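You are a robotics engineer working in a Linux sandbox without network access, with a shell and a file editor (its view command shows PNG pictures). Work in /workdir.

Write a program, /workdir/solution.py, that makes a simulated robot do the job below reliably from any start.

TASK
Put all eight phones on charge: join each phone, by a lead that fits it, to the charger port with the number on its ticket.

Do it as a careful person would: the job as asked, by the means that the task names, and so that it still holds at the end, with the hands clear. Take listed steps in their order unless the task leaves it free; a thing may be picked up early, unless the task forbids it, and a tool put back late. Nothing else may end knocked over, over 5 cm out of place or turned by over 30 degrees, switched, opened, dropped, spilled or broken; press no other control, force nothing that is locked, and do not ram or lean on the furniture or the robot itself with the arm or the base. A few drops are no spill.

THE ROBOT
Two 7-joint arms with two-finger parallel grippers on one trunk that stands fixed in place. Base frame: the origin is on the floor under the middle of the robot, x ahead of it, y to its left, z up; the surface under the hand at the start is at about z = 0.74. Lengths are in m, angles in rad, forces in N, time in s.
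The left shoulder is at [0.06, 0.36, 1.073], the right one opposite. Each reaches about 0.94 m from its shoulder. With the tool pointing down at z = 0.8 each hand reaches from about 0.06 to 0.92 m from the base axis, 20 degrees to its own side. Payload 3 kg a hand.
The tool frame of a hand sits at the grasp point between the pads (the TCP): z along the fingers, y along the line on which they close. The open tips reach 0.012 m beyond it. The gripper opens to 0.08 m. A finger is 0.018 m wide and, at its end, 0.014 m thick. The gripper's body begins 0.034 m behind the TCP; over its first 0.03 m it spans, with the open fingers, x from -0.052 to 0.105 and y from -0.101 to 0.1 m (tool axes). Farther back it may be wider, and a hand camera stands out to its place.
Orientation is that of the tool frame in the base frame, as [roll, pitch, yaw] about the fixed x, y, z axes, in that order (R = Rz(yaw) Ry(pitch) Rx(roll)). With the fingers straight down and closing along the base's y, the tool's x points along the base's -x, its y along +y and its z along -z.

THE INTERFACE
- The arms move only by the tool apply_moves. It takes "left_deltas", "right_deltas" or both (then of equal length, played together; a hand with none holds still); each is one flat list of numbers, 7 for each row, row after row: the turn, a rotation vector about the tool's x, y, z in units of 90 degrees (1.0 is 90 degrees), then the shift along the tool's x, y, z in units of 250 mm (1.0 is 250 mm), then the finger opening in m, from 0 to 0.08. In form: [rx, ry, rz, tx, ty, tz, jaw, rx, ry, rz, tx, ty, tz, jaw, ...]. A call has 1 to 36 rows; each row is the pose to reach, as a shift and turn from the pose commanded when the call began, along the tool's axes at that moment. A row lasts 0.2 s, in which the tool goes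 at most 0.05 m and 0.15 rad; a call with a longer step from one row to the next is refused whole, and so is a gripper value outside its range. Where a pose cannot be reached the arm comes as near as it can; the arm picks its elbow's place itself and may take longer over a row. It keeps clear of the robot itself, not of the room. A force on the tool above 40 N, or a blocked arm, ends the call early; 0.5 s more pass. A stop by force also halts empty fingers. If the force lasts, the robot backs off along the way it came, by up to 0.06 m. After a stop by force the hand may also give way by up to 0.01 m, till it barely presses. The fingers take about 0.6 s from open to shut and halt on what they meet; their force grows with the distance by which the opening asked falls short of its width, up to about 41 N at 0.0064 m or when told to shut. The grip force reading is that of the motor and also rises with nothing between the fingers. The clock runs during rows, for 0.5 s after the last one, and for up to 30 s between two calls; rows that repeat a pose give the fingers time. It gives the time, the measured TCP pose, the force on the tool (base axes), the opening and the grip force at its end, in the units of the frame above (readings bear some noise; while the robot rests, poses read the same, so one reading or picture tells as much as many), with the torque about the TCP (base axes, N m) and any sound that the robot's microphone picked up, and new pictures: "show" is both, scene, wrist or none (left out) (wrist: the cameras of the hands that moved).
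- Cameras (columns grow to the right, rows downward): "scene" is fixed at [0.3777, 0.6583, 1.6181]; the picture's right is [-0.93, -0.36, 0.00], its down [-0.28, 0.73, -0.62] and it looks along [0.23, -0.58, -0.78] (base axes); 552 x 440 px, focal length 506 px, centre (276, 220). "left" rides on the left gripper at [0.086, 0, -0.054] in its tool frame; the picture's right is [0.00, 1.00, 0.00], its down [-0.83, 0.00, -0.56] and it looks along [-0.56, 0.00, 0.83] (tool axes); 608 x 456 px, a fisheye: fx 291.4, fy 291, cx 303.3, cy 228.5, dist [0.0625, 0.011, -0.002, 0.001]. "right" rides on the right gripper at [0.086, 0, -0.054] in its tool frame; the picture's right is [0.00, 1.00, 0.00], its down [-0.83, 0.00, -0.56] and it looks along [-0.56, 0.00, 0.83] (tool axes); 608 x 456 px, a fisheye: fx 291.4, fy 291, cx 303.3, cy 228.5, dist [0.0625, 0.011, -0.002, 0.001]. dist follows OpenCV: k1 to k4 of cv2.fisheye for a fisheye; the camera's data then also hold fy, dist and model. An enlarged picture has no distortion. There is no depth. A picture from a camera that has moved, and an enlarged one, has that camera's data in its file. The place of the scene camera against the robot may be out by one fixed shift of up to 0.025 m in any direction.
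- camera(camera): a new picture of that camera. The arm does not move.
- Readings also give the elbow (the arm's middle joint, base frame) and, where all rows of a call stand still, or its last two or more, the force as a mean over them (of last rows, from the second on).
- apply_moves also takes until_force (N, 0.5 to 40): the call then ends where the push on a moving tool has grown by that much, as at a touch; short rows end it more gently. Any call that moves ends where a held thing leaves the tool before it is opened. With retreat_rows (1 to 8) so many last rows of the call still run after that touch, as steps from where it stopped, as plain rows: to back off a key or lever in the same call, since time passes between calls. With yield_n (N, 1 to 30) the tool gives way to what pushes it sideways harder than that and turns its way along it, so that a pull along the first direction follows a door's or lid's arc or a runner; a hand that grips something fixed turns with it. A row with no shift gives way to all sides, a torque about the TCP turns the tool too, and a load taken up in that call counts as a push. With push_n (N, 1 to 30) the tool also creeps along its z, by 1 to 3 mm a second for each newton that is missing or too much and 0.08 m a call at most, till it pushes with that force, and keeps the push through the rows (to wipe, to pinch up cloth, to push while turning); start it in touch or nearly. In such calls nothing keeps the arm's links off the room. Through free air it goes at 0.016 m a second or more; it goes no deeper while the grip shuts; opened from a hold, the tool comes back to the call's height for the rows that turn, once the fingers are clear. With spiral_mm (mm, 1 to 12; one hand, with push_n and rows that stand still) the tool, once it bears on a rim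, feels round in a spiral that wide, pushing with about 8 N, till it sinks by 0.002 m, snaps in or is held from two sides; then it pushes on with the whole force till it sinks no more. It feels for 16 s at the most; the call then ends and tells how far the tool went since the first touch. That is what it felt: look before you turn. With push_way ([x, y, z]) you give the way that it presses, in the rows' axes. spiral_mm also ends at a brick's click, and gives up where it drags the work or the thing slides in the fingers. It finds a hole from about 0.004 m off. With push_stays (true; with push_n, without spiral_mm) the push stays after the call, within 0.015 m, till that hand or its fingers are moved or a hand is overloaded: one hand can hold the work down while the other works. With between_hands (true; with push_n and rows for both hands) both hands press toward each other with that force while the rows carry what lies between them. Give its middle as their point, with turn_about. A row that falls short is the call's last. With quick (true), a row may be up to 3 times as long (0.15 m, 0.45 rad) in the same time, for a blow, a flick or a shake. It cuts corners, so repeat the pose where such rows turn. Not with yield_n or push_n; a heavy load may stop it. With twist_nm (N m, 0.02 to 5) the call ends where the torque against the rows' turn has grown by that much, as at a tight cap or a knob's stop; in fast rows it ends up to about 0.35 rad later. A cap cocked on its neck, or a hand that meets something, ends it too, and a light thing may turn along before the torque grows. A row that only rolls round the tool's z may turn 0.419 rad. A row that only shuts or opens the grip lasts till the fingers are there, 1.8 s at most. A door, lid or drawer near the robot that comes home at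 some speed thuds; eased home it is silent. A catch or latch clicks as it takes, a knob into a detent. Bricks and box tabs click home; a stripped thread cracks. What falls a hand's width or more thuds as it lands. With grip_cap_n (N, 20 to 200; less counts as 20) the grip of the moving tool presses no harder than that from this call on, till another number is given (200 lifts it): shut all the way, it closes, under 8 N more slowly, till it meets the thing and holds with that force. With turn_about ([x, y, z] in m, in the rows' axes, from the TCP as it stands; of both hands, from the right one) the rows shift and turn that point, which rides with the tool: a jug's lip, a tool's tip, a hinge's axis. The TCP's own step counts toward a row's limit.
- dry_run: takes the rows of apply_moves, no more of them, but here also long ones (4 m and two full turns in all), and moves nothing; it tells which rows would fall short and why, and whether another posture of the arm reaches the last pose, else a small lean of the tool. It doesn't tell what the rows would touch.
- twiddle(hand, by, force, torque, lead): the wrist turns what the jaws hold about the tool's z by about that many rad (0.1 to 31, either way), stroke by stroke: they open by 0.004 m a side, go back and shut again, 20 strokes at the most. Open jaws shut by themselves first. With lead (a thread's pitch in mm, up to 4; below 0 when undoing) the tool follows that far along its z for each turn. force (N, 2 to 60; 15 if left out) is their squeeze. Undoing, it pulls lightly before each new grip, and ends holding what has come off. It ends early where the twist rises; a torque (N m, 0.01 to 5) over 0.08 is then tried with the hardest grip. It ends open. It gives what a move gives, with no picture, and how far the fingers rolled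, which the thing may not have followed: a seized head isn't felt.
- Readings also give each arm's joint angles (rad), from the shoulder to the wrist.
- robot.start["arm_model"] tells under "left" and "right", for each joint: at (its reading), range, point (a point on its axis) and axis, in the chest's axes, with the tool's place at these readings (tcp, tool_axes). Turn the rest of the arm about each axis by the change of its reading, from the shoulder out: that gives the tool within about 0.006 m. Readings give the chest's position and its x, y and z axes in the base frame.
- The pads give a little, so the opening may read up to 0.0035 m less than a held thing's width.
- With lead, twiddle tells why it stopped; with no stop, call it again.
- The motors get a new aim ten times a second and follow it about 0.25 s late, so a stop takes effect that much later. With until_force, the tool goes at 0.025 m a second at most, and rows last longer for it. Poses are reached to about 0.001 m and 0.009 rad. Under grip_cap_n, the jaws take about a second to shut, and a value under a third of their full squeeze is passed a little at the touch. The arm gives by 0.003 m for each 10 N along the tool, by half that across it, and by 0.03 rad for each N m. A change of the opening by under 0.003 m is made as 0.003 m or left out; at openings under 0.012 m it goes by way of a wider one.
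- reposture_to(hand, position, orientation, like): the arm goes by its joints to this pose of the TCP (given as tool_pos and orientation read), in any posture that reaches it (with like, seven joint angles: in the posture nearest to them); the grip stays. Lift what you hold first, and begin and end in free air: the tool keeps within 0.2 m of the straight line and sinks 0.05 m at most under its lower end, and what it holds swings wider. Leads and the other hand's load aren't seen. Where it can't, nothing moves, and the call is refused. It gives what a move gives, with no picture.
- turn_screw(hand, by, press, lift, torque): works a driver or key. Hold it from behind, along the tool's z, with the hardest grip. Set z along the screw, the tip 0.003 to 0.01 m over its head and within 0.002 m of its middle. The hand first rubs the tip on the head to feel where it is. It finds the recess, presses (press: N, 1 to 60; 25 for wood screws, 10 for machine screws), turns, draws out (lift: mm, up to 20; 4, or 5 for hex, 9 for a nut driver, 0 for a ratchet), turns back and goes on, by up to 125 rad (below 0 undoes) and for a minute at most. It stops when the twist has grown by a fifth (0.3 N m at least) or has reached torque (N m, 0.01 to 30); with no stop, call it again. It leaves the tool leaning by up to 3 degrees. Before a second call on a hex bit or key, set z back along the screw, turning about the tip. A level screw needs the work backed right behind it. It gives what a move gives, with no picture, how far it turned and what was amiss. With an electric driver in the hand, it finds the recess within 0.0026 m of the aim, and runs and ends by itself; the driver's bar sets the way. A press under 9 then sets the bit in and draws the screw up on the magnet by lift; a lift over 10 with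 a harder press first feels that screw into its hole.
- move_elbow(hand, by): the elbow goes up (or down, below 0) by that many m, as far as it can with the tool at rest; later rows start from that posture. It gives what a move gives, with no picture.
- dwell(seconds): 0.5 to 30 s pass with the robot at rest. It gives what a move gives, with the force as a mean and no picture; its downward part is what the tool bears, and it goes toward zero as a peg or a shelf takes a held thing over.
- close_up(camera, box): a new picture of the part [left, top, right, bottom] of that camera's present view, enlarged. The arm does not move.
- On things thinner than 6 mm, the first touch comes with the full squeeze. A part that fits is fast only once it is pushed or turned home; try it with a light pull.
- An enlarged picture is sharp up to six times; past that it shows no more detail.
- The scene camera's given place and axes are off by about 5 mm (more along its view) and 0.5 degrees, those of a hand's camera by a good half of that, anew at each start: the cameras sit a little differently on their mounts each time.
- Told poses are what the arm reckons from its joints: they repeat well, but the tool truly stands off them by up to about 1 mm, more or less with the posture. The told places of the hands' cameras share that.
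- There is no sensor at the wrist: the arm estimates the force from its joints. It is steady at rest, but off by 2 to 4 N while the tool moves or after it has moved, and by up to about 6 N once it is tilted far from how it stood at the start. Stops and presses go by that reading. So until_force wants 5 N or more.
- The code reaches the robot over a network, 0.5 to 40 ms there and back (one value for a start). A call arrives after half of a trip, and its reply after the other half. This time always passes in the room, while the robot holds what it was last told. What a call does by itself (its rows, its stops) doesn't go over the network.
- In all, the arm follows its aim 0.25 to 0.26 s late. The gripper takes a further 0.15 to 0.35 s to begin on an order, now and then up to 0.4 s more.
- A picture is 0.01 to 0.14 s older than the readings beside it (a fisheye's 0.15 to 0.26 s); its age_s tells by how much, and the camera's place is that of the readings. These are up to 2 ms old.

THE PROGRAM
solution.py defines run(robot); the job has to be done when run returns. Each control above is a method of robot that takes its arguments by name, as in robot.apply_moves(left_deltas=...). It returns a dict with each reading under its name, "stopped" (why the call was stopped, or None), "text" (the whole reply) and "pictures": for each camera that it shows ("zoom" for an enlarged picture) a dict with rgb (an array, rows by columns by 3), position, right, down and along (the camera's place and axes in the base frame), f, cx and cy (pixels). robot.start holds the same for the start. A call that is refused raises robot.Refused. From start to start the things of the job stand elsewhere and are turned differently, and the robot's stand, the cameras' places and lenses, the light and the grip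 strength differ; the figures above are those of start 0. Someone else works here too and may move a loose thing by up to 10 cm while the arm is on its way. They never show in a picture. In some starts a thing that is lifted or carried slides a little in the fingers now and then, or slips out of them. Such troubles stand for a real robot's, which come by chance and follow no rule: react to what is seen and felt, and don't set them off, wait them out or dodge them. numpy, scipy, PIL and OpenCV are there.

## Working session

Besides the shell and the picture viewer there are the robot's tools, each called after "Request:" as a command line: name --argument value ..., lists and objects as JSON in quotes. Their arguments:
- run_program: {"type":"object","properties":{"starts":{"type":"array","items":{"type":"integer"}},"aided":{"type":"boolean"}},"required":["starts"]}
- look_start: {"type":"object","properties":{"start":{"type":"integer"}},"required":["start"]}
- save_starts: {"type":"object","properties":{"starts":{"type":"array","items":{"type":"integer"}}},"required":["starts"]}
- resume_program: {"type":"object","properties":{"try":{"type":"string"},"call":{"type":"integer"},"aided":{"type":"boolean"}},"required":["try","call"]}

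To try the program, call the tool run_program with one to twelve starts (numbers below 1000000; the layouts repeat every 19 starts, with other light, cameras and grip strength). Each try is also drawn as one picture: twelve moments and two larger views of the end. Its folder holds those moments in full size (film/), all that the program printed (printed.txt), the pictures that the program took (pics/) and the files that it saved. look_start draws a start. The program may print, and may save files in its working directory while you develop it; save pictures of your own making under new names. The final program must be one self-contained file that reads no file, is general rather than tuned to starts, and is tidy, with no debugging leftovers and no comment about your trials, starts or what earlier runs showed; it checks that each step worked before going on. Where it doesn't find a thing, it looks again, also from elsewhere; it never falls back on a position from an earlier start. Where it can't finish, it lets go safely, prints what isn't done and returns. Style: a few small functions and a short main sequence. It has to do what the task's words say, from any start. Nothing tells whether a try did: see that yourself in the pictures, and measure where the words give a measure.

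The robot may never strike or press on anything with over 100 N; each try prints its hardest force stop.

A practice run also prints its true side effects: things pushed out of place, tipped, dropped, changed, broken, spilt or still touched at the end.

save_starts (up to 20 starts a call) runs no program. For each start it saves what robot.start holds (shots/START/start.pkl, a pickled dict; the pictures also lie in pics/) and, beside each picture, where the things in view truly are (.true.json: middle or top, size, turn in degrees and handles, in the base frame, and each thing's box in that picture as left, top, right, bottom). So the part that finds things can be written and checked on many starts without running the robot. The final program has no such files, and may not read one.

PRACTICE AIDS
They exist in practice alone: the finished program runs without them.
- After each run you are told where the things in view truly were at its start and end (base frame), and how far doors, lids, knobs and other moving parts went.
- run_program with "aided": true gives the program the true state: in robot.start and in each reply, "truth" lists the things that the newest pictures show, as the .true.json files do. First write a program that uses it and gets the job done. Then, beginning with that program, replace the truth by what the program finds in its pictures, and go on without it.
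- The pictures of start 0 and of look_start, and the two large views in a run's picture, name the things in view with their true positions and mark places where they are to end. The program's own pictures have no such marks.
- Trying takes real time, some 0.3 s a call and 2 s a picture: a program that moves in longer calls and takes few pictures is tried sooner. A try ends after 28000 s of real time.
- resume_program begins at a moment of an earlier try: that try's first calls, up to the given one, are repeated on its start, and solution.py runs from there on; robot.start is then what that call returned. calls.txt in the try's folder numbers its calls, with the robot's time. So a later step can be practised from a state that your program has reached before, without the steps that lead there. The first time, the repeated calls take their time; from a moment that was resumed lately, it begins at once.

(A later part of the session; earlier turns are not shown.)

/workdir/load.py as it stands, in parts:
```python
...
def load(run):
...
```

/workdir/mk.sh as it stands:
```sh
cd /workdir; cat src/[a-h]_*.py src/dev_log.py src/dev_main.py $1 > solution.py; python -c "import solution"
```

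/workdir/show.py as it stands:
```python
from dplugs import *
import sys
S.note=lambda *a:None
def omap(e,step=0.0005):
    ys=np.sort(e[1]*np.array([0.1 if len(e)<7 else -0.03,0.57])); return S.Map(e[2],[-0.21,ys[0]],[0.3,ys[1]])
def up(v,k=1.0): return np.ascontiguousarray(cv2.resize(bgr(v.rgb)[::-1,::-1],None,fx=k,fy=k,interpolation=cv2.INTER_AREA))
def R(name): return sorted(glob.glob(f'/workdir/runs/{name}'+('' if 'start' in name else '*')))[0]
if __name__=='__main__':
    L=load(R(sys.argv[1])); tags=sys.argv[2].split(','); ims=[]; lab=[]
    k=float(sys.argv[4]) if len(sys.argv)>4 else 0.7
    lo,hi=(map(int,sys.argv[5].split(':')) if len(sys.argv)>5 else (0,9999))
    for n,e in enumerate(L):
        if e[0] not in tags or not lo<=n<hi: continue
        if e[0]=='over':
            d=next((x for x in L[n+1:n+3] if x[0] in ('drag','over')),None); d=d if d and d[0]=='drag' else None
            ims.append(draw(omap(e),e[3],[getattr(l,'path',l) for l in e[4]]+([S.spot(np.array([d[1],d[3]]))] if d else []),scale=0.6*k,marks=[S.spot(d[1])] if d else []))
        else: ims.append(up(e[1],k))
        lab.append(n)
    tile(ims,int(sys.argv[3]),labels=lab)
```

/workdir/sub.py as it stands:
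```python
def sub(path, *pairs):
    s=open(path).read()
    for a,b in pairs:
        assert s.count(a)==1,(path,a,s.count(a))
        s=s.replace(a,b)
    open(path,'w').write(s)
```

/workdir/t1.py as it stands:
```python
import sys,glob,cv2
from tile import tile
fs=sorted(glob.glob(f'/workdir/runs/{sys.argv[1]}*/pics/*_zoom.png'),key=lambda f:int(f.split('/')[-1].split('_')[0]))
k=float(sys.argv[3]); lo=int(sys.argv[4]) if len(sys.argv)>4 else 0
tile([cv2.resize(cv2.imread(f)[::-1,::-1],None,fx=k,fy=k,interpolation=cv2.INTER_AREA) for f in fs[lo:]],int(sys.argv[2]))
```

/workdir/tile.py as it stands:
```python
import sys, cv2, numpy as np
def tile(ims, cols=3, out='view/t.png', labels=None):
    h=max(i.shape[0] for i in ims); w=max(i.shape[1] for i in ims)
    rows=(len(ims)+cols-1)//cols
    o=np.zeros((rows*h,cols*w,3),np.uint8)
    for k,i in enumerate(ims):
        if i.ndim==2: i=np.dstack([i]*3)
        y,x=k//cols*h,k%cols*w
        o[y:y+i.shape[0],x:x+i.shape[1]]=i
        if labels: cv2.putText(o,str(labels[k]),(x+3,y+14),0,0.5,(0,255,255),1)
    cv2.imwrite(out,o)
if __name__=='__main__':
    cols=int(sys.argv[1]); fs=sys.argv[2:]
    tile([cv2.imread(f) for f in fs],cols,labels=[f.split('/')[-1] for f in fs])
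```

Request:
resume_program --try "030_start32" --call 348

```text
start 32: the program ran to its end; ended at 852 s after 41 calls; force stops 0; side effects: none; picture: runs/043_start32/film.png
truly, at the start (base frame, m): short white lead middle [0.669, 0.354, 0.745]; white usb a plug middle [0.825, 0.338, 0.744], turned -99.0 degrees; white usb c plug middle [0.754, 0.316, 0.743], turned -99.0 degrees; short white lead middle [0.577, -0.3, 0.743]; white usb a plug middle [0.73, -0.32, 0.744], turned -99.0 degrees; white usb c plug middle [0.672, -0.327, 0.743], turned -101.0 degrees; short black lead middle [0.541, 0.35, 0.742]; black usb a plug middle [0.699, 0.367, 0.744], turned -89.0 degrees; black round plug middle [0.635, 0.334, 0.745], turned -89.0 degrees; short white lead middle [0.606, -0.359, 0.742]; white usb a plug middle [0.765, -0.355, 0.744], turned -93.0 degrees; white usb c plug middle [0.697, -0.383, 0.743], turned -93.0 degrees; short white lead middle [0.606, 0.343, 0.745]; white usb a plug middle [0.763, 0.363, 0.744], turned -91.0 degrees; white usb c plug middle [0.696, 0.333, 0.743], turned -91.0 degrees; short black lead middle [0.602, -0.259, 0.743]
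truly, at the end (base frame, m): short white lead middle [0.718, 0.263, 0.79]; white usb a plug middle [0.785, 0.087, 0.876], turned -92.0 degrees; white usb c plug middle [0.676, 0.484, 0.735], turned 6.0 degrees; short white lead middle [0.577, -0.3, 0.743]; white usb a plug middle [0.73, -0.32, 0.744], turned -99.0 degrees; white usb c plug middle [0.672, -0.327, 0.743], turned -101.0 degrees; short black lead middle [0.652, 0.09, 0.822]; black usb a plug middle [0.785, 0.055, 0.876], turned -91.0 degrees; black round plug middle [0.663, 0.019, 0.823], turned -90.0 degrees; short white lead middle [0.606, -0.359, 0.742]; white usb a plug middle [0.765, -0.355, 0.744], turned -93.0 degrees; white usb c plug middle [0.697, -0.383, 0.743], turned -93.0 degrees; short white lead middle [0.528, 0.158, 0.751]; white usb a plug middle [0.631, 0.342, 0.744], turned -30.0 degrees; white usb c plug middle [0.562, 0.019, 0.769], turned 90.0 degrees; short black lead middle [0.602, -0.259, 0.743]
```

```bash
cd /workdir; grep -v "heard: pop" runs/043_start32/out.txt; python t1.py 043 5 0.5 1
```

```text
0 [17.9  0.  -0.2] False
#0 port lift -2.2 0.0085
push 9 False [16.5 -0.3 -0.1] []
push 24 False [16.4 -0.3 -0.2] []
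reseat [-0.6  0.  -0.4] 0.0514
drawn [-15.7  -0.3  -0.4]
#3 port lift -2.4 0.0085
touch [ 1.1 13.3  2.1]
swept [  0.7 -12.7   2. ]
push 9 True [ 4.7  0.2 -0.7] []
push 24 False [10.  -0.5 -1.3] ['heard: snap']
== in 2 1 848
```

View /workdir/view/t.png

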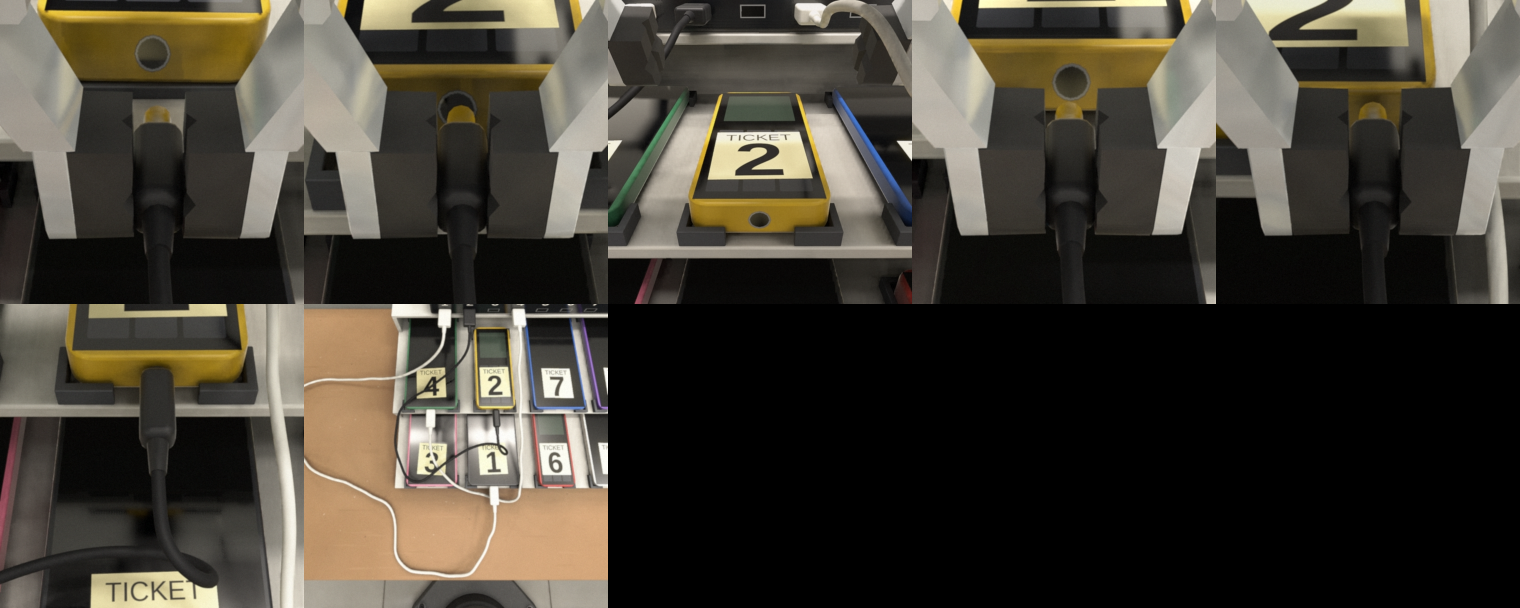

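```bash
cd /workdir; python - <<'E'
from sub import sub
sub('lg.py',('''            if 'snap' not in l: line+=' NOSNAP'+re.findall(r'\\[([^\\]]*)\\]',l)[0].split()[0]
''','''            dd=re.findall(r'\\[([^\\]]*)\\]',l)[0].split()[0]
            if l.split()[1]=='9': line+=' s'+dd
            elif 'snap' not in l: line+=' NO'+l.split()[1]+':'+dd
        elif l.startswith('touch'): line+=' SWEEP'
        elif l.startswith('swept'): pass
'''))
E
sh mk.sh
```

```text
(no output)
```

Request:
run_program --starts '[35,36,37,38,39,40]'

```text
start 35: the program ran to its end; ended at 1162 s after 821 calls; force stops 0; side effects: none; picture: runs/044_start35/film.png
truly, at the start (base frame, m): short white lead middle [0.493, 0.206, 0.742]; white usb a plug middle [0.648, 0.21, 0.744], turned -93.0 degrees; white usb c plug middle [0.589, 0.185, 0.743], turned -95.0 degrees; short white lead middle [0.524, -0.39, 0.743]; white usb a plug middle [0.677, -0.417, 0.744], turned -98.0 degrees; white usb c plug middle [0.616, -0.426, 0.743], turned -108.0 degrees; short black lead middle [0.408, 0.317, 0.742]; black usb a plug middle [0.567, 0.324, 0.744], turned -92.0 degrees; black round plug middle [0.501, 0.295, 0.745], turned -92.0 degrees; short white lead middle [0.448, -0.479, 0.742]; white usb a plug middle [0.607, -0.475, 0.744], turned -94.0 degrees; white usb c plug middle [0.539, -0.503, 0.743], turned -94.0 degrees; short white lead middle [0.448, 0.248, 0.743]; white usb a plug middle [0.608, 0.287, 0.744], turned -81.0 degrees; white usb c plug middle [0.533, 0.247, 0.744], turned -69.0 degrees; short black lead middle [0.544, -0.337, 0.742]
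truly, at the end (base frame, m): short white lead middle [0.54, 0.007, 0.811]; white usb a plug middle [0.685, -0.077, 0.876], turned -90.0 degrees; white usb c plug middle [0.462, 0.007, 0.769], turned -90.0 degrees; short white lead middle [0.508, -0.259, 0.8]; white usb a plug middle [0.684, -0.238, 0.876], turned -87.0 degrees; white usb c plug middle [0.462, -0.256, 0.769], turned -90.0 degrees; short black lead middle [0.54, -0.008, 0.809]; black usb a plug middle [0.685, -0.045, 0.876], turned -88.0 degrees; black round plug middle [0.564, -0.081, 0.822], turned 153.0 degrees; short white lead middle [0.505, -0.208, 0.793]; white usb a plug middle [0.685, -0.14, 0.876], turned -91.0 degrees; white usb c plug middle [0.474, -0.23, 0.78], turned -105.0 degrees; short white lead middle [0.575, -0.009, 0.827]; white usb a plug middle [0.685, -0.109, 0.876], turned -91.0 degrees; white usb c plug middle [0.562, 0.007, 0.819], turned -90.0 degrees; short black lead middle [0.501, -0.196, 0.801]

start 36: the program ran to its end; ended at 844 s after 612 calls; force stops 0; side effects: none; picture: runs/044_start36/film.png
truly, at the start (base frame, m): short white lead middle [0.545, 0.275, 0.742]; white usb a plug middle [0.699, 0.315, 0.744], turned -81.0 degrees; white usb c plug middle [0.639, 0.272, 0.743], turned -81.0 degrees; short white lead middle [0.459, -0.278, 0.742]; white usb a plug middle [0.616, -0.308, 0.744], turned -106.0 degrees; white usb c plug middle [0.544, -0.321, 0.743], turned -106.0 degrees; short black lead middle [0.507, 0.438, 0.742]; black usb a plug middle [0.659, 0.391, 0.744], turned -112.0 degrees; black round plug middle [0.587, 0.386, 0.745], turned -112.0 degrees; short white lead middle [0.49, -0.354, 0.744]; white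 usb a plug middle [0.65, -0.354, 0.744], turned -107.0 degrees; white usb c plug middle [0.577, -0.365, 0.743], turned -107.0 degrees; short white lead middle [0.412, 0.374, 0.742]; white usb a plug middle [0.568, 0.342, 0.744], turned -106.0 degrees; white usb c plug middle [0.495, 0.33, 0.743], turned -106.0 degrees; short black lead middle [0.431, -0.232, 0.743]
truly, at the end (base frame, m): short white lead middle [0.52, 0.097, 0.803]; white usb a plug middle [0.685, 0.023, 0.876], turned -91.0 degrees; white usb c plug middle [0.462, 0.107, 0.769], turned -90.0 degrees; short white lead middle [0.518, -0.187, 0.785]; white usb a plug middle [0.685, -0.137, 0.876], turned -90.0 degrees; white usb c plug middle [0.462, -0.157, 0.77], turned -90.0 degrees; short black lead middle [0.565, 0.1, 0.809]; black usb a plug middle [0.685, 0.055, 0.875], turned -89.0 degrees; black round plug middle [0.563, 0.019, 0.822], turned -91.0 degrees; short white lead middle [0.525, -0.109, 0.806]; white usb a plug middle [0.685, -0.04, 0.876], turned -91.0 degrees; white usb c plug middle [0.562, -0.157, 0.819], turned -90.0 degrees; short white lead middle [0.579, 0.089, 0.826]; white usb a plug middle [0.685, -0.009, 0.876], turned -89.0 degrees; white usb c plug middle [0.562, 0.107, 0.819], turned -90.0 degrees; short black lead middle [0.516, -0.134, 0.802]

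start 37: the program ran to its end; ended at 1285 s after 877 calls; force stops 0; side effects: cs phone8 tipped; picture: runs/044_start37/film.png
truly, at the start (base frame, m): short white lead middle [0.602, 0.335, 0.743]; white usb a plug middle [0.751, 0.289, 0.744], turned -108.0 degrees; white usb c plug middle [0.677, 0.279, 0.743], turned -108.0 degrees; short white lead middle [0.616, -0.288, 0.742]; white usb a plug middle [0.775, -0.278, 0.744], turned -91.0 degrees; white usb c plug middle [0.708, -0.309, 0.743], turned -91.0 degrees; short black lead middle [0.48, 0.472, 0.736]; black usb a plug middle [0.626, 0.409, 0.744], turned -118.0 degrees; black round plug middle [0.554, 0.412, 0.745], turned -118.0 degrees; short white lead middle [0.53, -0.345, 0.742]; white usb a plug middle [0.689, -0.357, 0.744], turned -99.0 degrees; white usb c plug middle [0.619, -0.378, 0.743], turned -99.0 degrees; short white lead middle [0.464, 0.347, 0.742]; white usb a plug middle [0.623, 0.345, 0.744], turned -96.0 degrees; white usb c plug middle [0.554, 0.322, 0.744], turned -94.0 degrees; short black lead middle [0.554, -0.268, 0.742]
truly, at the end (base frame, m): short white lead middle [0.595, 0.073, 0.811]; white usb a plug middle [0.735, -0.008, 0.876], turned -93.0 degrees; white usb c plug middle [0.612, 0.107, 0.818], turned -90.0 degrees; short white lead middle [0.574, -0.14, 0.804]; white usb a plug middle [0.735, -0.137, 0.876], turned -89.0 degrees; white usb c plug middle [0.53, -0.137, 0.775], turned 89.0 degrees; short black lead middle [0.584, 0.085, 0.817]; black usb a plug middle [0.735, 0.055, 0.876], turned -89.0 degrees; black round plug middle [0.613, 0.019, 0.822], turned 10.0 degrees; short white lead middle [0.579, -0.084, 0.811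]; white usb a plug middle [0.735, -0.041, 0.876], turned -88.0 degrees; white usb c plug middle [0.611, -0.157, 0.818], turned -89.0 degrees; short white lead middle [0.557, 0.092, 0.806]; white usb a plug middle [0.735, 0.023, 0.876], turned -91.0 degrees; white usb c plug middle [0.492, 0.115, 0.774], turned -90.0 degrees; short black lead middle [0.562, -0.109, 0.804]

start 38: the program ran to its end; ended at 1956 s after 1338 calls; force stops 0; side effects: none; picture: runs/044_start38/film.png
truly, at the start (base frame, m): short white lead middle [0.493, 0.302, 0.742]; white usb a plug middle [0.651, 0.277, 0.744], turned -104.0 degrees; white usb c plug middle [0.579, 0.262, 0.743], turned -104.0 degrees; short white lead middle [0.606, -0.264, 0.743]; white usb a plug middle [0.756, -0.306, 0.744], turned -107.0 degrees; white usb c plug middle [0.684, -0.316, 0.743], turned -107.0 degrees; short black lead middle [0.517, 0.392, 0.742]; black usb a plug middle [0.677, 0.391, 0.744], turned -95.0 degrees; black round plug middle [0.609, 0.365, 0.745], turned -95.0 degrees; short white lead middle [0.598, -0.33, 0.742]; white usb a plug middle [0.749, -0.38, 0.744], turned -113.0 degrees; white usb c plug middle [0.676, -0.383, 0.743], turned -113.0 degrees; short white lead middle [0.629, 0.409, 0.743]; white usb a plug middle [0.777, 0.359, 0.744], turned -109.0 degrees; white usb c plug middle [0.704, 0.351, 0.743], turned -109.0 degrees; short black lead middle [0.481, -0.249, 0.742]
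truly, at the end (base frame, m): short white lead middle [0.57, 0.096, 0.804]; white usb a plug middle [0.735, 0.023, 0.876], turned -90.0 degrees; white usb c plug middle [0.512, 0.107, 0.769], turned -90.0 degrees; short white lead middle [0.589, -0.136, 0.836]; white usb a plug middle [0.735, -0.105, 0.876], turned -89.0 degrees; white usb c plug middle [0.612, -0.069, 0.82], turned -89.0 degrees; short black lead middle [0.592, 0.097, 0.811]; black usb a plug middle [0.735, 0.056, 0.876], turned -93.0 degrees; black round plug middle [0.614, 0.019, 0.822], turned 87.0 degrees; short white lead middle [0.662, -0.387, 0.746]; white usb a plug middle [0.585, -0.399, 0.748], turned 151.0 degrees; white usb c plug middle [0.578, -0.339, 0.743], turned 92.0 degrees; short white lead middle [0.555, 0.054, 0.797]; white usb a plug middle [0.735, 0.087, 0.876], turned -91.0 degrees; white usb c plug middle [0.512, 0.019, 0.77], turned -90.0 degrees; short black lead middle [0.541, -0.344, 0.746]

start 39: the program ran to its end; ended at 1473 s after 987 calls; force stops 1, the hardest at 41 N; side effects: none; picture: runs/044_start39/film.png
truly, at the start (base frame, m): short white lead middle [0.6, 0.298, 0.743]; white usb a plug middle [0.76, 0.283, 0.744], turned -98.0 degrees; white usb c plug middle [0.689, 0.3, 0.745], turned -85.0 degrees; short white lead middle [0.55, -0.315, 0.742]; white usb a plug middle [0.709, -0.299, 0.744], turned -89.0 degrees; white usb c plug middle [0.643, -0.332, 0.743], turned -89.0 degrees; short black lead middle [0.496, 0.385, 0.741]; black usb a plug middle [0.648, 0.421, 0.744], turned -82.0 degrees; black round plug middle [0.595, 0.384, 0.745], turned -84.0 degrees; short white lead middle [0.67, -0.429, 0.742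]; white usb a plug middle [0.832, -0.43, 0.744], turned -92.0 degrees; white usb c plug middle [0.756, -0.462, 0.743], turned -89.0 degrees; short white lead middle [0.632, 0.373, 0.742]; white usb a plug middle [0.792, 0.369, 0.744], turned -96.0 degrees; white usb c plug middle [0.722, 0.344, 0.743], turned -96.0 degrees; short black lead middle [0.588, -0.198, 0.754]
truly, at the end (base frame, m): short white lead middle [0.601, 0.086, 0.799]; white usb a plug middle [0.785, 0.023, 0.876], turned -90.0 degrees; white usb c plug middle [0.512, 0.242, 0.744], turned -173.0 degrees; short white lead middle [0.622, -0.107, 0.807]; white usb a plug middle [0.785, -0.041, 0.876], turned -90.0 degrees; white usb c plug middle [0.661, -0.158, 0.819], turned -85.0 degrees; short black lead middle [0.639, 0.095, 0.81]; black usb a plug middle [0.784, 0.055, 0.876], turned -90.0 degrees; black round plug middle [0.664, 0.019, 0.822], turned 44.0 degrees; short white lead middle [0.661, -0.366, 0.743]; white usb a plug middle [0.794, -0.443, 0.744], turned -103.0 degrees; white usb c plug middle [0.711, -0.443, 0.743], turned -137.0 degrees; short white lead middle [0.625, 0.017, 0.805]; white usb a plug middle [0.785, -0.008, 0.876], turned -92.0 degrees; white usb c plug middle [0.662, 0.107, 0.819], turned 91.0 degrees; short black lead middle [0.59, -0.199, 0.754]

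start 40: the program ran to its end; ended at 946 s after 659 calls; force stops 0; side effects: none; picture: runs/044_start40/film.png
truly, at the start (base frame, m): short white lead middle [0.449, 0.317, 0.744]; white usb a plug middle [0.608, 0.315, 0.744], turned -93.0 degrees; white usb c plug middle [0.539, 0.29, 0.744], turned -95.0 degrees; short white lead middle [0.396, -0.32, 0.743]; white usb a plug middle [0.556, -0.298, 0.744], turned -83.0 degrees; white usb c plug middle [0.487, -0.333, 0.743], turned -88.0 degrees; short black lead middle [0.368, 0.449, 0.742]; black usb a plug middle [0.525, 0.42, 0.744], turned -105.0 degrees; black round plug middle [0.454, 0.406, 0.745], turned -105.0 degrees; short white lead middle [0.469, -0.333, 0.742]; white usb a plug middle [0.628, -0.305, 0.744], turned -85.0 degrees; white usb c plug middle [0.559, -0.345, 0.743], turned -82.0 degrees; short white lead middle [0.419, 0.343, 0.744]; white usb a plug middle [0.568, 0.379, 0.744], turned -90.0 degrees; white usb c plug middle [0.52, 0.335, 0.745], turned -81.0 degrees; short black lead middle [0.403, -0.238, 0.742]
truly, at the end (base frame, m): short white lead middle [0.44, 0.125, 0.828]; white usb a plug middle [0.584, 0.024, 0.877], turned -95.0 degrees; white usb c plug middle [0.358, 0.104, 0.774], turned -89.0 degrees; short white lead middle [0.442, -0.119, 0.809]; white usb a plug middle [0.585, -0.041, 0.876], turned -91.0 degrees; white usb c plug middle [0.462, -0.157, 0.819], turned -90.0 degrees; short black lead middle [0.437, 0.087, 0.819]; black usb a plug middle [0.585, 0.055, 0.876], turned -89.0 degrees; black round plug middle [0.464, 0.02, 0.82], turned 16.0 degrees; short white lead middle [0.42, -0.176, 0.795]; white usb a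 plug middle [0.585, -0.137, 0.876], turned -90.0 degrees; white usb c plug middle [0.362, -0.157, 0.769], turned 90.0 degrees; short white lead middle [0.446, 0.04, 0.815]; white usb a plug middle [0.585, -0.009, 0.876], turned -90.0 degrees; white usb c plug middle [0.433, 0.091, 0.798], turned -2.0 degrees; short black lead middle [0.418, -0.131, 0.805]
```

```bash
cd /workdir; python lg.py 044 | cut -c1-230
```

```text
##### 044_start35

#8 t73 AC,AC,AC,Ar GRIP(0.13,0.41,0.17) A w15.4 h0.14+0.4 #11 L0.2 s1.8 IN40
#13 t116 AC,AC,A*C,Ar GRIP(0.10,0.37,1.91) C sk-0.1 p-0.07 w11.3 #15 L0.6 s2.4 IN41
#17 t161 AC,AC,Ar GRIP(0.09,0.45,-0.02) A s0.58 w15.4 h0.12+0.4 #20 L4.8 s-0.1 NO24:2. #22 L1.0 s0.9 NO24:4.4 NO33:8.8 #24 L0.6 s5.5 NO24:5.9 NO33:8.4 H hw7.6 rw15.4 #28 L2.2 s5.3 IN20
#30 t268 AC,AC,A*r GRIP(0.09,0.38,1.59) r s0.43 w8.9 #32 L-0.6 s3.5 IN21
#34 t307 AC,AC GRIP(0.17,0.34,-0.04) A w15.4 h0.12+0.4 #37 L0.0 s-0. IN30
#39 t349 AC,A*C GRIP(0.10,0.33,2.3) C sk-0.4 dn-0.1 w11.3 #41 L1.6 s-4.8 NO24:-3. #43 L3.0 SWEEP s-0.7 IN31
#46 t407 AC PULL(0.15,0.23,-0.34) c1 0.08,0.25>0.08,0.34 cw2.2
#48 t428 AC GRIP(0.12,0.28,-1.01) A w15.4 h0.12+0.4 #51 L0.0 s-0.1 IN10
#53 t468 A*C GRIP(0.09,0.41,1.91) C sk-0.1 w11.3 #55 L1.4 s3. IN11
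#66 t514 AC,AC,AC,Ar GRIP(0.13,-0.35,-0.07) A w15.4 h0.12-0.39 #69 L1.4 s2.7 NO24:4.6 IN50
#71 t561 AC,AC,A*C,Ar GRIP(0.10,-0.37,-1.5) C w11.3 #73 L0.0 s1. IN51
#75 t598 AC,AC,Ar GRIP(0.20,-0.43,-0.2) A low1.7 w15.1 h0.12-0.4 #78 L-1.4 s-0.7 NO24:-0.8 #80 L-1.6 s-0. IN70
#82 t647 AC,A*C!,Ar GRIP(0.08,-0.40,-1.58) C r1.50 w6.2 H hw6.2 rw11.6 #86 L1.8 s0.5 IN71
#88 t716 AC,Ar GRIP(0.20,-0.29,-0.15) A sk-0.4 low2.2 w15.1 h0.12-0.4 #91 L0.6 s-0.8 NO24:-0.3 #93 L1.0 s-0.3 NO24:-0.1 #95 L2.0 s-0.4 NO24:0.4 H hw8.4 rw15.4 #99 L3.4 s-1.3 NO24:-1.1 #101 L4.0 s-1. IN80
#103 t820 A*C,Ar GRIP(0.11,-0.36,-1.01) C low1.4 w10.8 #105 L-0.6 s-0.3 IN81
#107 t856 Ar PULL(0.23,-0.19,0.05) c7 -0.03,-0.23>-0.08,-0.46 cw0.0 | no grip on the cable alone
#109 t874 Ar PULL(0.22,-0.19,0.04) c19 -0.03,-0.23>-0.08,-0.46 cw0.0 | no grip on the cable alone
#111 t891 Ar START(0.22,-0.20,0.04) | fetch back [False, False] cw2.4 h0.2-0.38 put
#113 t926 A!-,Ar GRIP(0.15,-0.35,0.1) A s0.52 w15.4 h0.12-0.4 #116 L3.6 s-0.2 NO24:0.3 #118 L4.6 | !! 961.9 right [ 0.191  -0.0475  0.1433] None ['heard: thud'] s0.7 NO24:2.7 NO33:9. #120 L-0.4 s6.6 NO24:7.1 NO33:9.6 H hw8.9 rw15.
#130 t1066 A-,Ar GRIP(0.08,-0.36,-0.85) A p-0.13 s0.53 w15.4 h0.12-0.4 #133 L5.4 s3.3 NO24:4.4 IN60
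#135 t1110 A-,A*r GRIP(0.09,-0.40,-1.2) r s0.40 w8.9 #137 L0.4 s4.2 IN61 | All eight phones are on charge.
##### 044_start36

#8 t76 AC,AC,AC,Ar GRIP(0.09,0.37,-0.28) A low1.5 w14.9 h0.13+0.38 #11 L-1.2 s3.8 IN40
#13 t119 AC,AC,A*C,Ar GRIP(0.09,0.37,1.68) C w11.2 #15 L0.4 s3.9 IN41
#17 t157 AC,AC,Ar GRIP(0.18,0.42,-0.37) A s0.52 w15.2 h0.12+0.4 #20 L3.6 s3.6 IN20
#22 t198 AC,AC,A*r GRIP(0.10,0.38,1.96) r sk-0.1 r0.88 s0.37 w11.9 #24 L-0.1 s5.3 IN21
#26 t238 AC,AC GRIP(0.22,0.34,0.16) A w15.2 h0.12+0.4 #29 L0.4 s2.8 IN30
#31 t279 AC,A*C GRIP(0.06,0.40,1.88) C w11.2 #33 L-0.4 s3.7 IN31
#35 t318 AC PULL(0.14,0.25,0.32) c2 0.02,0.23>-0.06,0.30 cw2.1
#37 t340 AC GRIP(0.06,0.27,-0.3) A w15.2 h0.12+0.4 #40 L0.8 s3.9 IN10
#42 t381 A*C GRIP(0.09,0.42,2.04) C sk-0.2 w11.2 #44 L0.2 s5.9 IN11
#55 t426 AC,AC,AC,Ar GRIP(0.18,-0.33,-0.3) A dn2.7 w14.9 h0.14-0.4 #58 L-0.2 s4.1 IN50
#60 t469 AC,AC,A*C,Ar GRIP(0.11,-0.38,-1.78) C dn1.4 w10.9 #62 L1.0 s4.3 IN51
#64 t509 AC,AC,Ar GRIP(0.24,-0.36,-0.28) A w15.2 h0.12-0.4 #67 L-0.2 s3.5 IN70
#69 t551 AC,A*C,Ar GRIP(0.08,-0.42,-1.69) C r0.67 w12.4 H hw6.2 rw11.2 #73 L-0.2 s5. IN71
#75 t623 AC,Ar PULL(0.11,-0.24,-0.48) c6 -0.09,-0.19>-0.08,-0.40 cw2.0
#77 t649 AC,A- GRIP(0.07,-0.25,0.45) A s0.51 w15.2 h0.12-0.4 #80 L2.8 s3.7 IN60
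#82 t690 AC,A*r GRIP(0.11,-0.39,-1.73) r s0.38 w8.7 #84 L-1.2 s6. IN61
#86 t729 AC GRIP(0.14,-0.29,0.09) A sk0.6 w15.3 put
#88 t754 AC GRIP(0.12,-0.38,-0.15) A w15.2 h0.12-0.4 #91 L0.6 s3.7 IN80
#93 t794 A*C GRIP(0.11,-0.38,-1.25) C w10.9 #95 L0.0 s5. IN81 | All eight phones are on charge.
##### 044_start37

#8 t78 AC,AC,AC,Ar GRIP(0.23,0.31,-0.31) A w15.3 h0.18+0.41 #11 L0.0 s2.5 NO24:4.9 IN40
#13 t124 AC,AC,A*C,Ar PULL(0.13,0.38,1.71) c1 0.14,0.33>0.14,0.28 cw1.7
#15 t146 AC,AC,A*C!,Ar GRIP(0.12,0.32,1.9) C r0.94 w6.1 H hw6.1 rw11.2 #19 L-1.8 s2.4 IN41
#21 t216 AC,AC,Ar GRIP(0.10,0.43,-0.48) A s0.51 w15.3 h0.17+0.41 #24 L3.2 s1.7 IN20
#26 t259 AC,AC,A*r PULL(0.13,0.38,1.96) c1 0.14,0.34>0.14,0.28 cw2.0
#28 t282 AC,AC,A*r GRIP(0.13,0.33,1.71) r r1.54 s0.38 w8.8 #30 L0.0 s3.5 IN21
#32 t320 AC,AC GRIP(0.10,0.37,-0.09) A w15.3 h0.13+0.4 #35 L-0.6 s-0.3 IN30
#37 t361 AC,A*C GRIP(0.08,0.36,1.99) C sk-0.2 w11.2 #39 L3.2 s-1.2 NO24:1.2 #41 L3.8 SWEEP s-1.7 NO24:-0.9 #44 L3.0 SWEEP s-0.4 NO24:3.9 IN31
#47 t432 AC PULL(0.17,0.24,-0.56) c1 0.11,0.28>0.10,0.36 cw2.0
#49 t453 AC GRIP(0.15,0.29,-1.04) A w15.3 h0.12+0.4 #52 L-1.4 s1.8 IN10
#54 t495 A*C GRIP(0.09,0.41,1.9) C r0.22 w11.2 #56 L1.6 s-1.4 NO24:-1. #58 L1.8 SWEEP s-1. NO24:-0.8 #61 L2.2 SWEEP s-0.7 NO24:-0.2 H hw6.5 rw11.2 #66 L1.2 s-0.3 NO24:0.2 #68 L1.0 SWEEP s0.7 IN11
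#80 t625 AC,AC,AC,Ar GRIP(0.16,-0.33,-0.16) A w15.3 h0.12-0.39 #83 L-0.2 s4. IN50
#85 t668 AC,AC,A*C,Ar GRIP(0.09,-0.37,-1.55) C w11.2 #87 L0.0 s4.4 IN51
#89 t707 AC,AC,Ar GRIP(0.12,-0.42,-0.09) A w15.3 h0.12-0.4 #92 L-0.4 s3.9 IN70
#94 t749 AC,A*C!,Ar GRIP(0.09,-0.40,-1.48) C r1.37 w6.1 H hw6.1 rw11.2 #98 L0.6 s2.5 IN71
#100 t819 AC,Ar PULL(0.25,-0.25,-0.01) c16 0.06,-0.29>-0.08,-0.46 cw2.0
#102 t843 AC,Ar GRIP(0.07,-0.26,0.8) A dn3.3 w15.0 h0.12-0.4 #105 L1.6 s1.4 IN80
#107 t884 A*C!,Ar GRIP(0.09,-0.44,-1.52) C r1.57 w6.1 H hw6.1 rw11.2 #111 L0.8 s3.1 IN81
#113 t953 Ar PULL(0.19,-0.23,0.01) c2 0.02,-0.23>-0.08,-0.36 cw2.0
#115 t975 Ar GRIP(0.07,-0.28,0.56) A s0.57 w15.3 h0.12-0.4 #118 L5.0 s2. NO24:4.1 NO33:8.2 #120 L0.0 s2.8 IN60
#122 t1029 A*r GRIP(0.10,-0.39,-1.5) r r-0.13 s0.36 w11.6 | again 11.6 #124 L-5.8 s3.1 NO24:9.1 NO33:17.2 | reseat [0.  0.7 0.4] 0.0507 | drawn [-0.7  1.2  0.3] #127 L1.2 SWEEP s16.7 NO24:17. | reseat [-0.4  0.6  0.3] 0.0503 | dra
#136 t1225 A-,A-,A-,A-,A-,A*r GRIP(0.07,-0.36,-0.3) r s0.37 w8.8 #138 L-1.2 s5.8 IN61 | All eight phones are on charge.
##### 044_start38

#8 t77 AC,AC,AC,Ar GRIP(0.20,0.30,0.27) A w15.1 h0.13+0.37 #11 L0.6 s3.1 IN40
#13 t121 AC,AC,A*C,Ar PULL(0.11,0.31,1.0) c17 0.09,0.27>0.04,0.32 cw1.9
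#15 t144 AC,AC,A*C,Ar GRIP(0.07,0.34,0.84) C r0.12 w11.2 #17 L0.0 s2.9 IN41
#19 t181 AC,AC,Ar GRIP(0.25,0.39,-0.33) A w15.1 h0.13+0.37 #22 L0.2 s2.9 IN10
#24 t223 AC,A*C!,Ar PULL(0.11,0.39,1.84) c1 0.12,0.35>0.12,0.30 cw1.9
#26 t247 AC,A*-,Ar START | fetch back [True, False] | unplug [-0.7 -0.3  0.4] | unplug 0.0151 | !! 261.6 left [0.1834 0.1123 0.1441] None ['heard: pop'] h0.17+0.38 #29 L0.0 s3.6 IN10
#34 t292 AC,A*C!,Ar PULL(0.15,0.44,1.73) c1 0.15,0.38>0.16,0.32 cw1.9
#36 t316 AC,A*C!,Ar PULL(0.15,0.38,1.77) c1 0.15,0.34>0.16,0.30 cw1.9
#38 t340 AC,A*C!,Ar PULL(0.15,0.34,1.88) c1 0.16,0.30>0.12,0.28 cw1.9
#40 t365 AC,-C,A*-,Ar START | fetch back [True, False] | unplug [-0.3  0.4  0.1] | unplug 0.0151 | !! 377.4 left [0.1834 0.1123 0.1441] None ['heard: pop'] h0.09+0.37 #43 L0.4 s3.5 IN10
#48 t408 AC,A*C!,Ar PULL(0.06,0.40,2.02) c1 0.08,0.36>0.08,0.30 cw1.9
#50 t432 AC,A*C!,Ar GRIP(0.06,0.35,1.87) C r-1.56 p-0.15 w6.1 H hw6.1 rw11.2 #54 L0.4 s5.5 IN11
#56 t505 AC,Ar GRIP(0.15,0.42,-0.07) A s0.47 w15.1 h0.12+0.4 #59 L3.8 s3.8 IN20
#61 t547 AC,A*r GRIP(0.10,0.38,1.9) r sk-0.1 r-0.22 s0.37 w8.9 #63 L-1.6 s5.6 IN21
#65 t586 AC GRIP(0.12,0.27,-0.52) A sk-0.2 w15.1 h0.12+0.4 #68 L-0.2 s3.5 IN30
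#70 t628 A*C GRIP(0.09,0.41,1.77) C w10.9 #72 L-0.4 s4.7 IN31
#83 t674 AC,AC,AC,Ar GRIP(0.24,-0.44,-0.21) A w15.1 h0.11-0.39 #86 L-0.4 s0.4 NO24:3.7 IN50
#88 t720 AC,AC,A*C,Ar GRIP(0.10,-0.37,-1.45) C w10.9 #90 L0.2 s0.5 IN51
#92 t758 AC,AC,Ar PULL(0.23,-0.28,-0.29) c4 0.19,-0.27>-0.04,-0.36 cw2.4
#94 t786 AC,AC,Ar GRIP(-0.01,-0.40,-1.03) A r-0.08 w15.3 h0.12-0.41 #97 L0.8 s-1.4 NO24:-0.9 #99 L1.0 s-0.7 NO24:-0.4 #101 L2.2 s-0.2 NO24:0.3 H hw7.9 rw15.1 #105 L-0.8 s0.4 NO24:0.4 #107 L-0.6 s0.2 NO24:0.5 #109 L0.4 s0.2 NO24:0.
#111 t910 AC,AC,Ar GRIP(0.09,-0.38,-0.94) A p-0.19 w15.1 h0.12-0.39 #114 L1.2 s1.3 NO24:4.3 IN70
#116 t956 AC,A*C,Ar GRIP(0.07,-0.41,-1.68) C r0.69 w12.2 H hw6.1 rw11.2 #120 L1.2 s0.4 IN71
#122 t1025 AC,Ar GRIP(0.22,-0.35,-0.42) A w15.1 h0.12-0.4 #125 L-1.6 s-1.3 NO24:-1. #127 L-1.4 s-1. NO24:-0.7 #129 L-0.2 s-0.9 NO24:0.7 H hw8.1 rw15.1 #133 L-0.4 s-0.1 NO24:-0.1 #135 L-0.6 s0.2 NO24:0.4 #137 L0.6 s0.4 NO24:0.8 | t
#139 t1146 AC,Ar GRIP(0.10,-0.38,-1.2) A p-0.15 w15.1 h0.13-0.4 #142 L-0.6 s-2.5 NO24:-1.6 #144 L0.4 s-1.6 NO24:-1.1 #146 L1.4 s-1. NO24:-0.1 H hw8.9 rw15.1 #150 L-0.4 s0.5 NO24:0.7 #152 L-0.2 s0.7 NO24:0.8 #154 L0.4 s0.7 NO24:1. 
#156 t1267 A-,Ar PULL(0.10,-0.39,-1.24) c2 0.07,-0.30>-0.06,-0.32 cw1.8
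#158 t1289 AC,Ar GRIP(0.04,-0.37,-0.58) A p-0.21 w15.1 h0.13-0.39 #161 L-0.2 s-1.1 NO24:-0.8 #163 L0.2 s-0.8 NO24:-0.4 #165 L1.6 s0.1 NO24:2.3 NO33:10.7 H hw7.3 rw15.1 #169 L-4.4 s6.8 NO24:6.9 NO33:7.1 #171 L-4.4 s6.7 NO24:6.7 NO3
#175 t1430 AC,Ar PULL(0.10,-0.37,-0.91) c5 0.01,-0.21>-0.06,-0.22 cw1.9
#177 t1454 AC,Ar GRIP(0.05,-0.34,-0.46) A p-0.13 w15.1 h0.13-0.39 #180 L1.2 s-1.1 NO24:-0.7 #182 L1.2 s-1. NO24:-0.6 #184 L2.0 s-0.3 NO24:2. H hw8.1 rw15.1 #188 L-1.4 s2.5 NO24:2.5 NO33:6.4 #190 L0.6 s6.1 NO24:6.2 NO33:6.6 #192 L4
#194 t1590 AC,Ar START(0.09,-0.38,-1.03) | fetch back [False, False] cw1.6 h0.2-0.37 put
#196 t1624 AC,Ar GRIP(0.02,-0.36,2.45) A dn3.4 w15.1 h0.13-0.39 #199 L-1.4 s6.8 NO24:6.8 NO33:7.5 #201 L0.0 s7.3 NO24:7.5 NO33:9.4 #203 L4.4 s10.2 NO24:10.4 NO33:10.4 H hw4.6 | the other hand did not get hold of the plug put
#206 t1730 AC,Ar GRIP(0.07,-0.36,-0.75) A r0.73 p-0.11 low-3.4 s0.37 | the plug is no longer where it was seen
#208 t1746 A!C,Ar GRIP(0.08,-0.26,-0.48) A sk-0.7 s0.50 w15.3 put
#210 t1775 A!C,Ar GRIP(0.16,-0.36,-0.29) A p-0.07 s0.48 w15.1 h0.16-0.38 #213 L3.2 s-0.2 NO24:-0.1 #215 L2.8 s-0.1 NO24:0.2 #217 L4.0 s0.8 NO24:4.5 NO33:8.7 H hw7.3 rw15.1 #221 L1.6 s4.6 NO24:4.3 NO33:8.6 #223 L-2.2 s8.4 NO24:8.6 
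#227 t1919 A!r PULL(0.08,-0.37,-0.02) c1 0.01,-0.34>-0.06,-0.38 cw2.4 | Not on charge: tickets [8, 6]
##### 044_start39

#8 t79 AC,AC,AC,Ar GRIP(0.07,0.45,0.16) A s0.55 w15.4 h0.09+0.37 #11 L6.0 s1.1 NO24:5.7 IN20
#13 t125 AC,AC,AC,A*r GRIP(0.08,0.38,1.47) r r0.07 p-0.10 s0.32 dn1.4 w8.9 #15 L0.8 s4.3 IN21
#17 t165 AC,AC,AC GRIP(0.22,0.39,-0.1) A w15.4 h0.12+0.39 #20 L-0.2 s3.2 IN40
#22 t210 AC,AC,A*C GRIP(0.07,0.34,1.34) C p-0.11 dn3.2 w11.0 #24 L1.0 s3.7 IN41
#26 t246 AC,AC GRIP(0.18,0.31,-0.14) A w15.1 h0.12+0.4 #29 L-0.4 s4.1 IN30
#31 t289 A!C,A*C! PULL(0.14,0.38,1.94) c1 0.16,0.32>0.16,0.26 cw0.0 | no grip on the cable alone
#33 t309 A!C,A*C! GRIP(0.14,0.38,1.97) C r1.02 p-0.30 w6.5 H hw6.2 rw11.3 #37 L0.8 s2.4 IN31
#39 t381 AC GRIP(0.12,0.37,1.06) A w15.4 h0.12+0.4 #42 L4.4 s7.2 NO24:11.6 NO33:13.6 #44 L0.2 s16.6 NO24:16.5 #46 L1.4 s16.8 NO24:16.7 H hw0.0 | the other hand did not get hold of the plug put
#49 t478 AC GRIP(0.09,0.40,1.34) A r-0.44 p0.22 low1.4 w16.8 h0.15+0.41 H![ 0.7 -5.4  3.6] hw0.0 | the other hand did not get hold of the plug put
#53 t532 AC GRIP(0.10,0.38,2.1) A sk-0.3 r0.73 p0.53 low1.7 w7.9 | !! 555.3 left [0.1096 0.3909 0.4996] None ['heard: pop'] h0.11+0.39 H![  0.9 -11.1   9. ] hw0.0 | the other hand did not get hold of the plug put
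#63 t592 AC,A!- GRIP(0.08,0.38,2.05) A sk-0.2 p0.23 w15.4 h0.13+0.41 H![ 0.4 -5.2  5.2] hw3.8 | the other hand did not get hold of the plug put
#67 t648 A!-,A!C GRIP(0.10,0.39,1.57) A r-1.53 p-0.09 w7.9 h0.13+0.41 H hw7.7 rw15.4 #72 L-0.8 s4.2 IN10
#74 t716 A*C,A!- GRIP(0.09,0.38,0.13) C r-0.21 p-0.14 w12.0 H hw6.2 rw11.3 #78 L0.8 s2.5 IN11
#89 t790 AC,AC,AC,Ar GRIP(0.13,-0.27,0.0) A sk0.7 w15.4 put
#91 t818 AC,AC,AC,Ar GRIP(0.10,-0.33,-0.14) A r0.08 w15.4 h0.1-0.35 #94 L-1.2 s3.3 IN50
#96 t862 AC,AC,A*C,Ar GRIP(0.07,-0.39,-1.71) C low4.1 w11.0 #98 L-5.6 s5.2 NO24:5.3 NO33:5.9 #100 L-3.0 SWEEP s5.1 IN51
#103 t921 AC,AC,Ar GRIP(0.24,-0.32,0.31) A w15.4 h0.13-0.36 #106 L-0.8 s3.1 IN70
#108 t964 AC,A!C!,A*-,Ar START | fetch back [True, False] | unplug [-0.1 -0.1 -0.1] | unplug 0.0154 | !! 977.3 right [ 0.1825 -0.0801  0.1439] None ['heard: pop'] h0.07-0.41 #111 L-0.4 s2.9 IN70
#116 t1009 AC,A*C,A!C!,Ar GRIP(0.08,-0.38,-0.77) C r-0.34 low5.7 s0.40 | the plug is no longer where it was seen
#118 t1027 AC,A*C,A!C!,Ar PULL(0.08,-0.38,-0.79) c2 0.03,-0.30>0.06,-0.26 cw2.2
#120 t1052 AC,A!C,A*-,Ar START | fetch back [True, False] | unplug [ 0.   0.5 -0.1] | unplug 0.0154 | !! 1065.8 right [ 0.1828 -0.0796  0.1448] None ['heard: pop'] h0.08-0.41 #123 L-1.6 s3. IN70
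#128 t1098 AC,A*C,A!C!,Ar START(0.08,-0.39,-0.86) | fetch back [True, False] | unplug [-0.2 -0.1  0.6] | unplug 0.0154 | !! 1112.7 right [ 0.1825 -0.0802  0.1448] None ['heard: pop'] h0.13-0.39 #131 L-0.6 s2.4 IN70
#136 t1143 AC,A*C,A!C!,Ar START(0.08,-0.37,-0.85) | fetch back [True, False] | unplug [ 0.1 -0.7  0.1] | unplug 0.0154 | !! 1158.2 right [ 0.1834 -0.0805  0.1445] None ['heard: pop'] h0.13-0.38 #139 L-0.4 s2.5 IN70
#144 t1189 AC,A!C!,A*-,Ar START | fetch back [True, False] | unplug [ 0.5 -0.1  0.6] | unplug 0.0154 | !! 1203.5 right [ 0.1832 -0.0799  0.144 ] None ['heard: pop'] h0.16-0.37 #147 L0.6 s2.4 IN70
#152 t1236 AC,A!C!,A*-,Ar START | fetch back [True, False] | unplug [0.  0.2 0.3] | unplug 0.0154 | !! 1250.1 right [ 0.1828 -0.08    0.144 ] None ['heard: pop'] h0.17-0.37 #155 L-0.2 s2.5 IN70
#160 t1280 AC,A!C!,A*-,Ar START | fetch back [True, False] | unplug [-0.5  0.   0.2] | unplug 0.0154 | !! 1294.3 right [ 0.1834 -0.0805  0.144 ] None ['heard: pop'] h0.07-0.41 #163 L-0.4 s2.5 IN70
#168 t1326 AC,A!C,A*C!,Ar GRIP(0.05,-0.34,-1.01) C r1.57 p0.19 s0.31 | the plug is no longer where it was seen
#170 t1344 AC,A!C,A*C!,Ar PULL(0.05,-0.35,-1.01) c1 0.03,-0.29>0.02,-0.22 cw2.2
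#172 t1370 AC,A!C!,A*-,Ar START | fetch back [True, False] | unplug [ 0.2 -0.1  0.1] | unplug 0.0154 | !! 1383.8 right [ 0.1828 -0.0802  0.1439] None ['heard: pop'] h0.08-0.41 #175 L-0.6 s2.1 IN70
#180 t1415 AC,A!C,A*C!,Ar GRIP(0.04,-0.34,-1.07) C r1.57 p0.13 s0.34 | the plug is no longer where it was seen
#182 t1434 AC,A!C,A*C!,Ar PULL(0.04,-0.34,-1.07) c1 0.02,-0.28>0.04,-0.22 cw2.2 | Not on charge: tickets [7, 8, 6]
##### 044_start40

#8 t74 AC,AC,AC,Ar GRIP(0.15,0.45,-0.25) A s0.55 w15.1 h0.13+0.4 #11 L3.6 s0.4 NO24:0.4 #13 L3.0 s0.1 NO24:0.2 #15 L3.8 s0.6 NO24:5.5 IN20
#17 t137 AC,AC,AC,A*r GRIP(0.12,0.39,1.33) r r1.56 low3.1 s0.39 w8.6 #19 L-0.4 s8.9 IN21
#21 t173 AC,AC,AC GRIP(0.19,0.40,0.04) A w15.1 h0.14+0.4 #24 L0.4 s1.6 IN40
#26 t216 AC,AC,A*C GRIP(0.04,0.39,1.74) C r-0.13 dn2.6 w11.0 #28 L0.8 s1.4 IN41
#30 t254 AC,AC GRIP(0.24,0.34,-0.37) A w15.1 h0.08+0.36 #33 L-0.4 s0.8 IN30
#35 t296 AC,A*C GRIP(0.05,0.31,2.43) C sk-3.1 w11.2 put
#37 t324 AC,A*C GRIP(0.13,0.40,1.35) C w11.2 #39 L0.0 s-3.2 IN31
#41 t362 AC,Ar,Ar,Ar,A-,A-,A-,A- GRIP(0.19,0.27,-0.84) A sk-0.2 w15.1 h0.12+0.4 #44 L0.2 s2.9 IN10
#46 t419 A*C,Ar,A-,A-,Ar,A-,A-,A-,A-,A- GRIP(0.09,0.42,1.89) C w11.2 #48 L0.6 s0.5 IN11
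#59 t479 AC,AC,AC,Ar PULL(0.18,-0.27,0.13) c5 -0.02,-0.28>0.00,-0.46 cw1.6
#61 t505 AC,AC,AC,Ar GRIP(0.12,-0.29,0.9) A dn2.1 w14.8 h0.11-0.36 #64 L0.4 s2.9 IN50
#66 t548 AC,AC,A*C,Ar GRIP(0.08,-0.38,-1.61) C low3.2 w11.0 #68 L-1.4 s3.7 IN51
#70 t587 AC,AC,Ar GRIP(0.17,-0.40,-0.29) A w15.1 h0.12-0.41 #73 L-0.8 s3.8 IN70
#75 t629 AC,A*C,Ar GRIP(0.09,-0.42,-1.5) C r0.22 w12.1 H hw6.1 rw11.2 #79 L-0.4 s2.4 IN71
#81 t695 AC,Ar PULL(0.25,-0.28,0.3) c1 0.20,-0.30>0.16,-0.42 cw1.8
#83 t717 AC,Ar GRIP(0.23,-0.38,0.47) A w15.1 h0.12-0.4 #86 L1.0 s3.9 IN80
#88 t759 A*C!,Ar GRIP(0.11,-0.36,-1.34) C r-1.21 p-0.08 w6.1 H hw6.1 rw11.2 #92 L-0.2 s2.6 IN81
#94 t827 Ar PULL(0.19,-0.21,-0.09) c4 -0.02,-0.19>0.00,-0.46 cw1.4
#96 t853 Ar GRIP(0.11,-0.28,1.06) A s0.52 w15.1 h0.12-0.4 #99 L3.8 s3.1 IN60
#101 t895 A*r GRIP(0.10,-0.39,-1.44) r r-0.25 s0.37 w11.7 #103 L0.8 s4.5 IN61 | All eight phones are on charge.
```

```bash
cd /workdir
cat > rv.py <<'E'
from show import *
ims=[];lab=[]
for r in sorted(glob.glob(f'/workdir/runs/{sys.argv[1]}*')):
    if len(sys.argv)>2 and r.split('start')[1] not in sys.argv[2:]: continue
    if not os.path.exists(r+'/log.pkl'): continue
    vs=[(n,e) for n,e in enumerate(load(r)) if e[0]=='rackview']
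    for n,e in vs[1:] if len(vs)>2 else vs: ims.append(up(e[1],0.8)); lab.append(f"{r.split('start')[1]}:{n}")
tile(ims,4,labels=lab)
E
python rv.py 044 35 37 39 40
```

```text
(no output)
```

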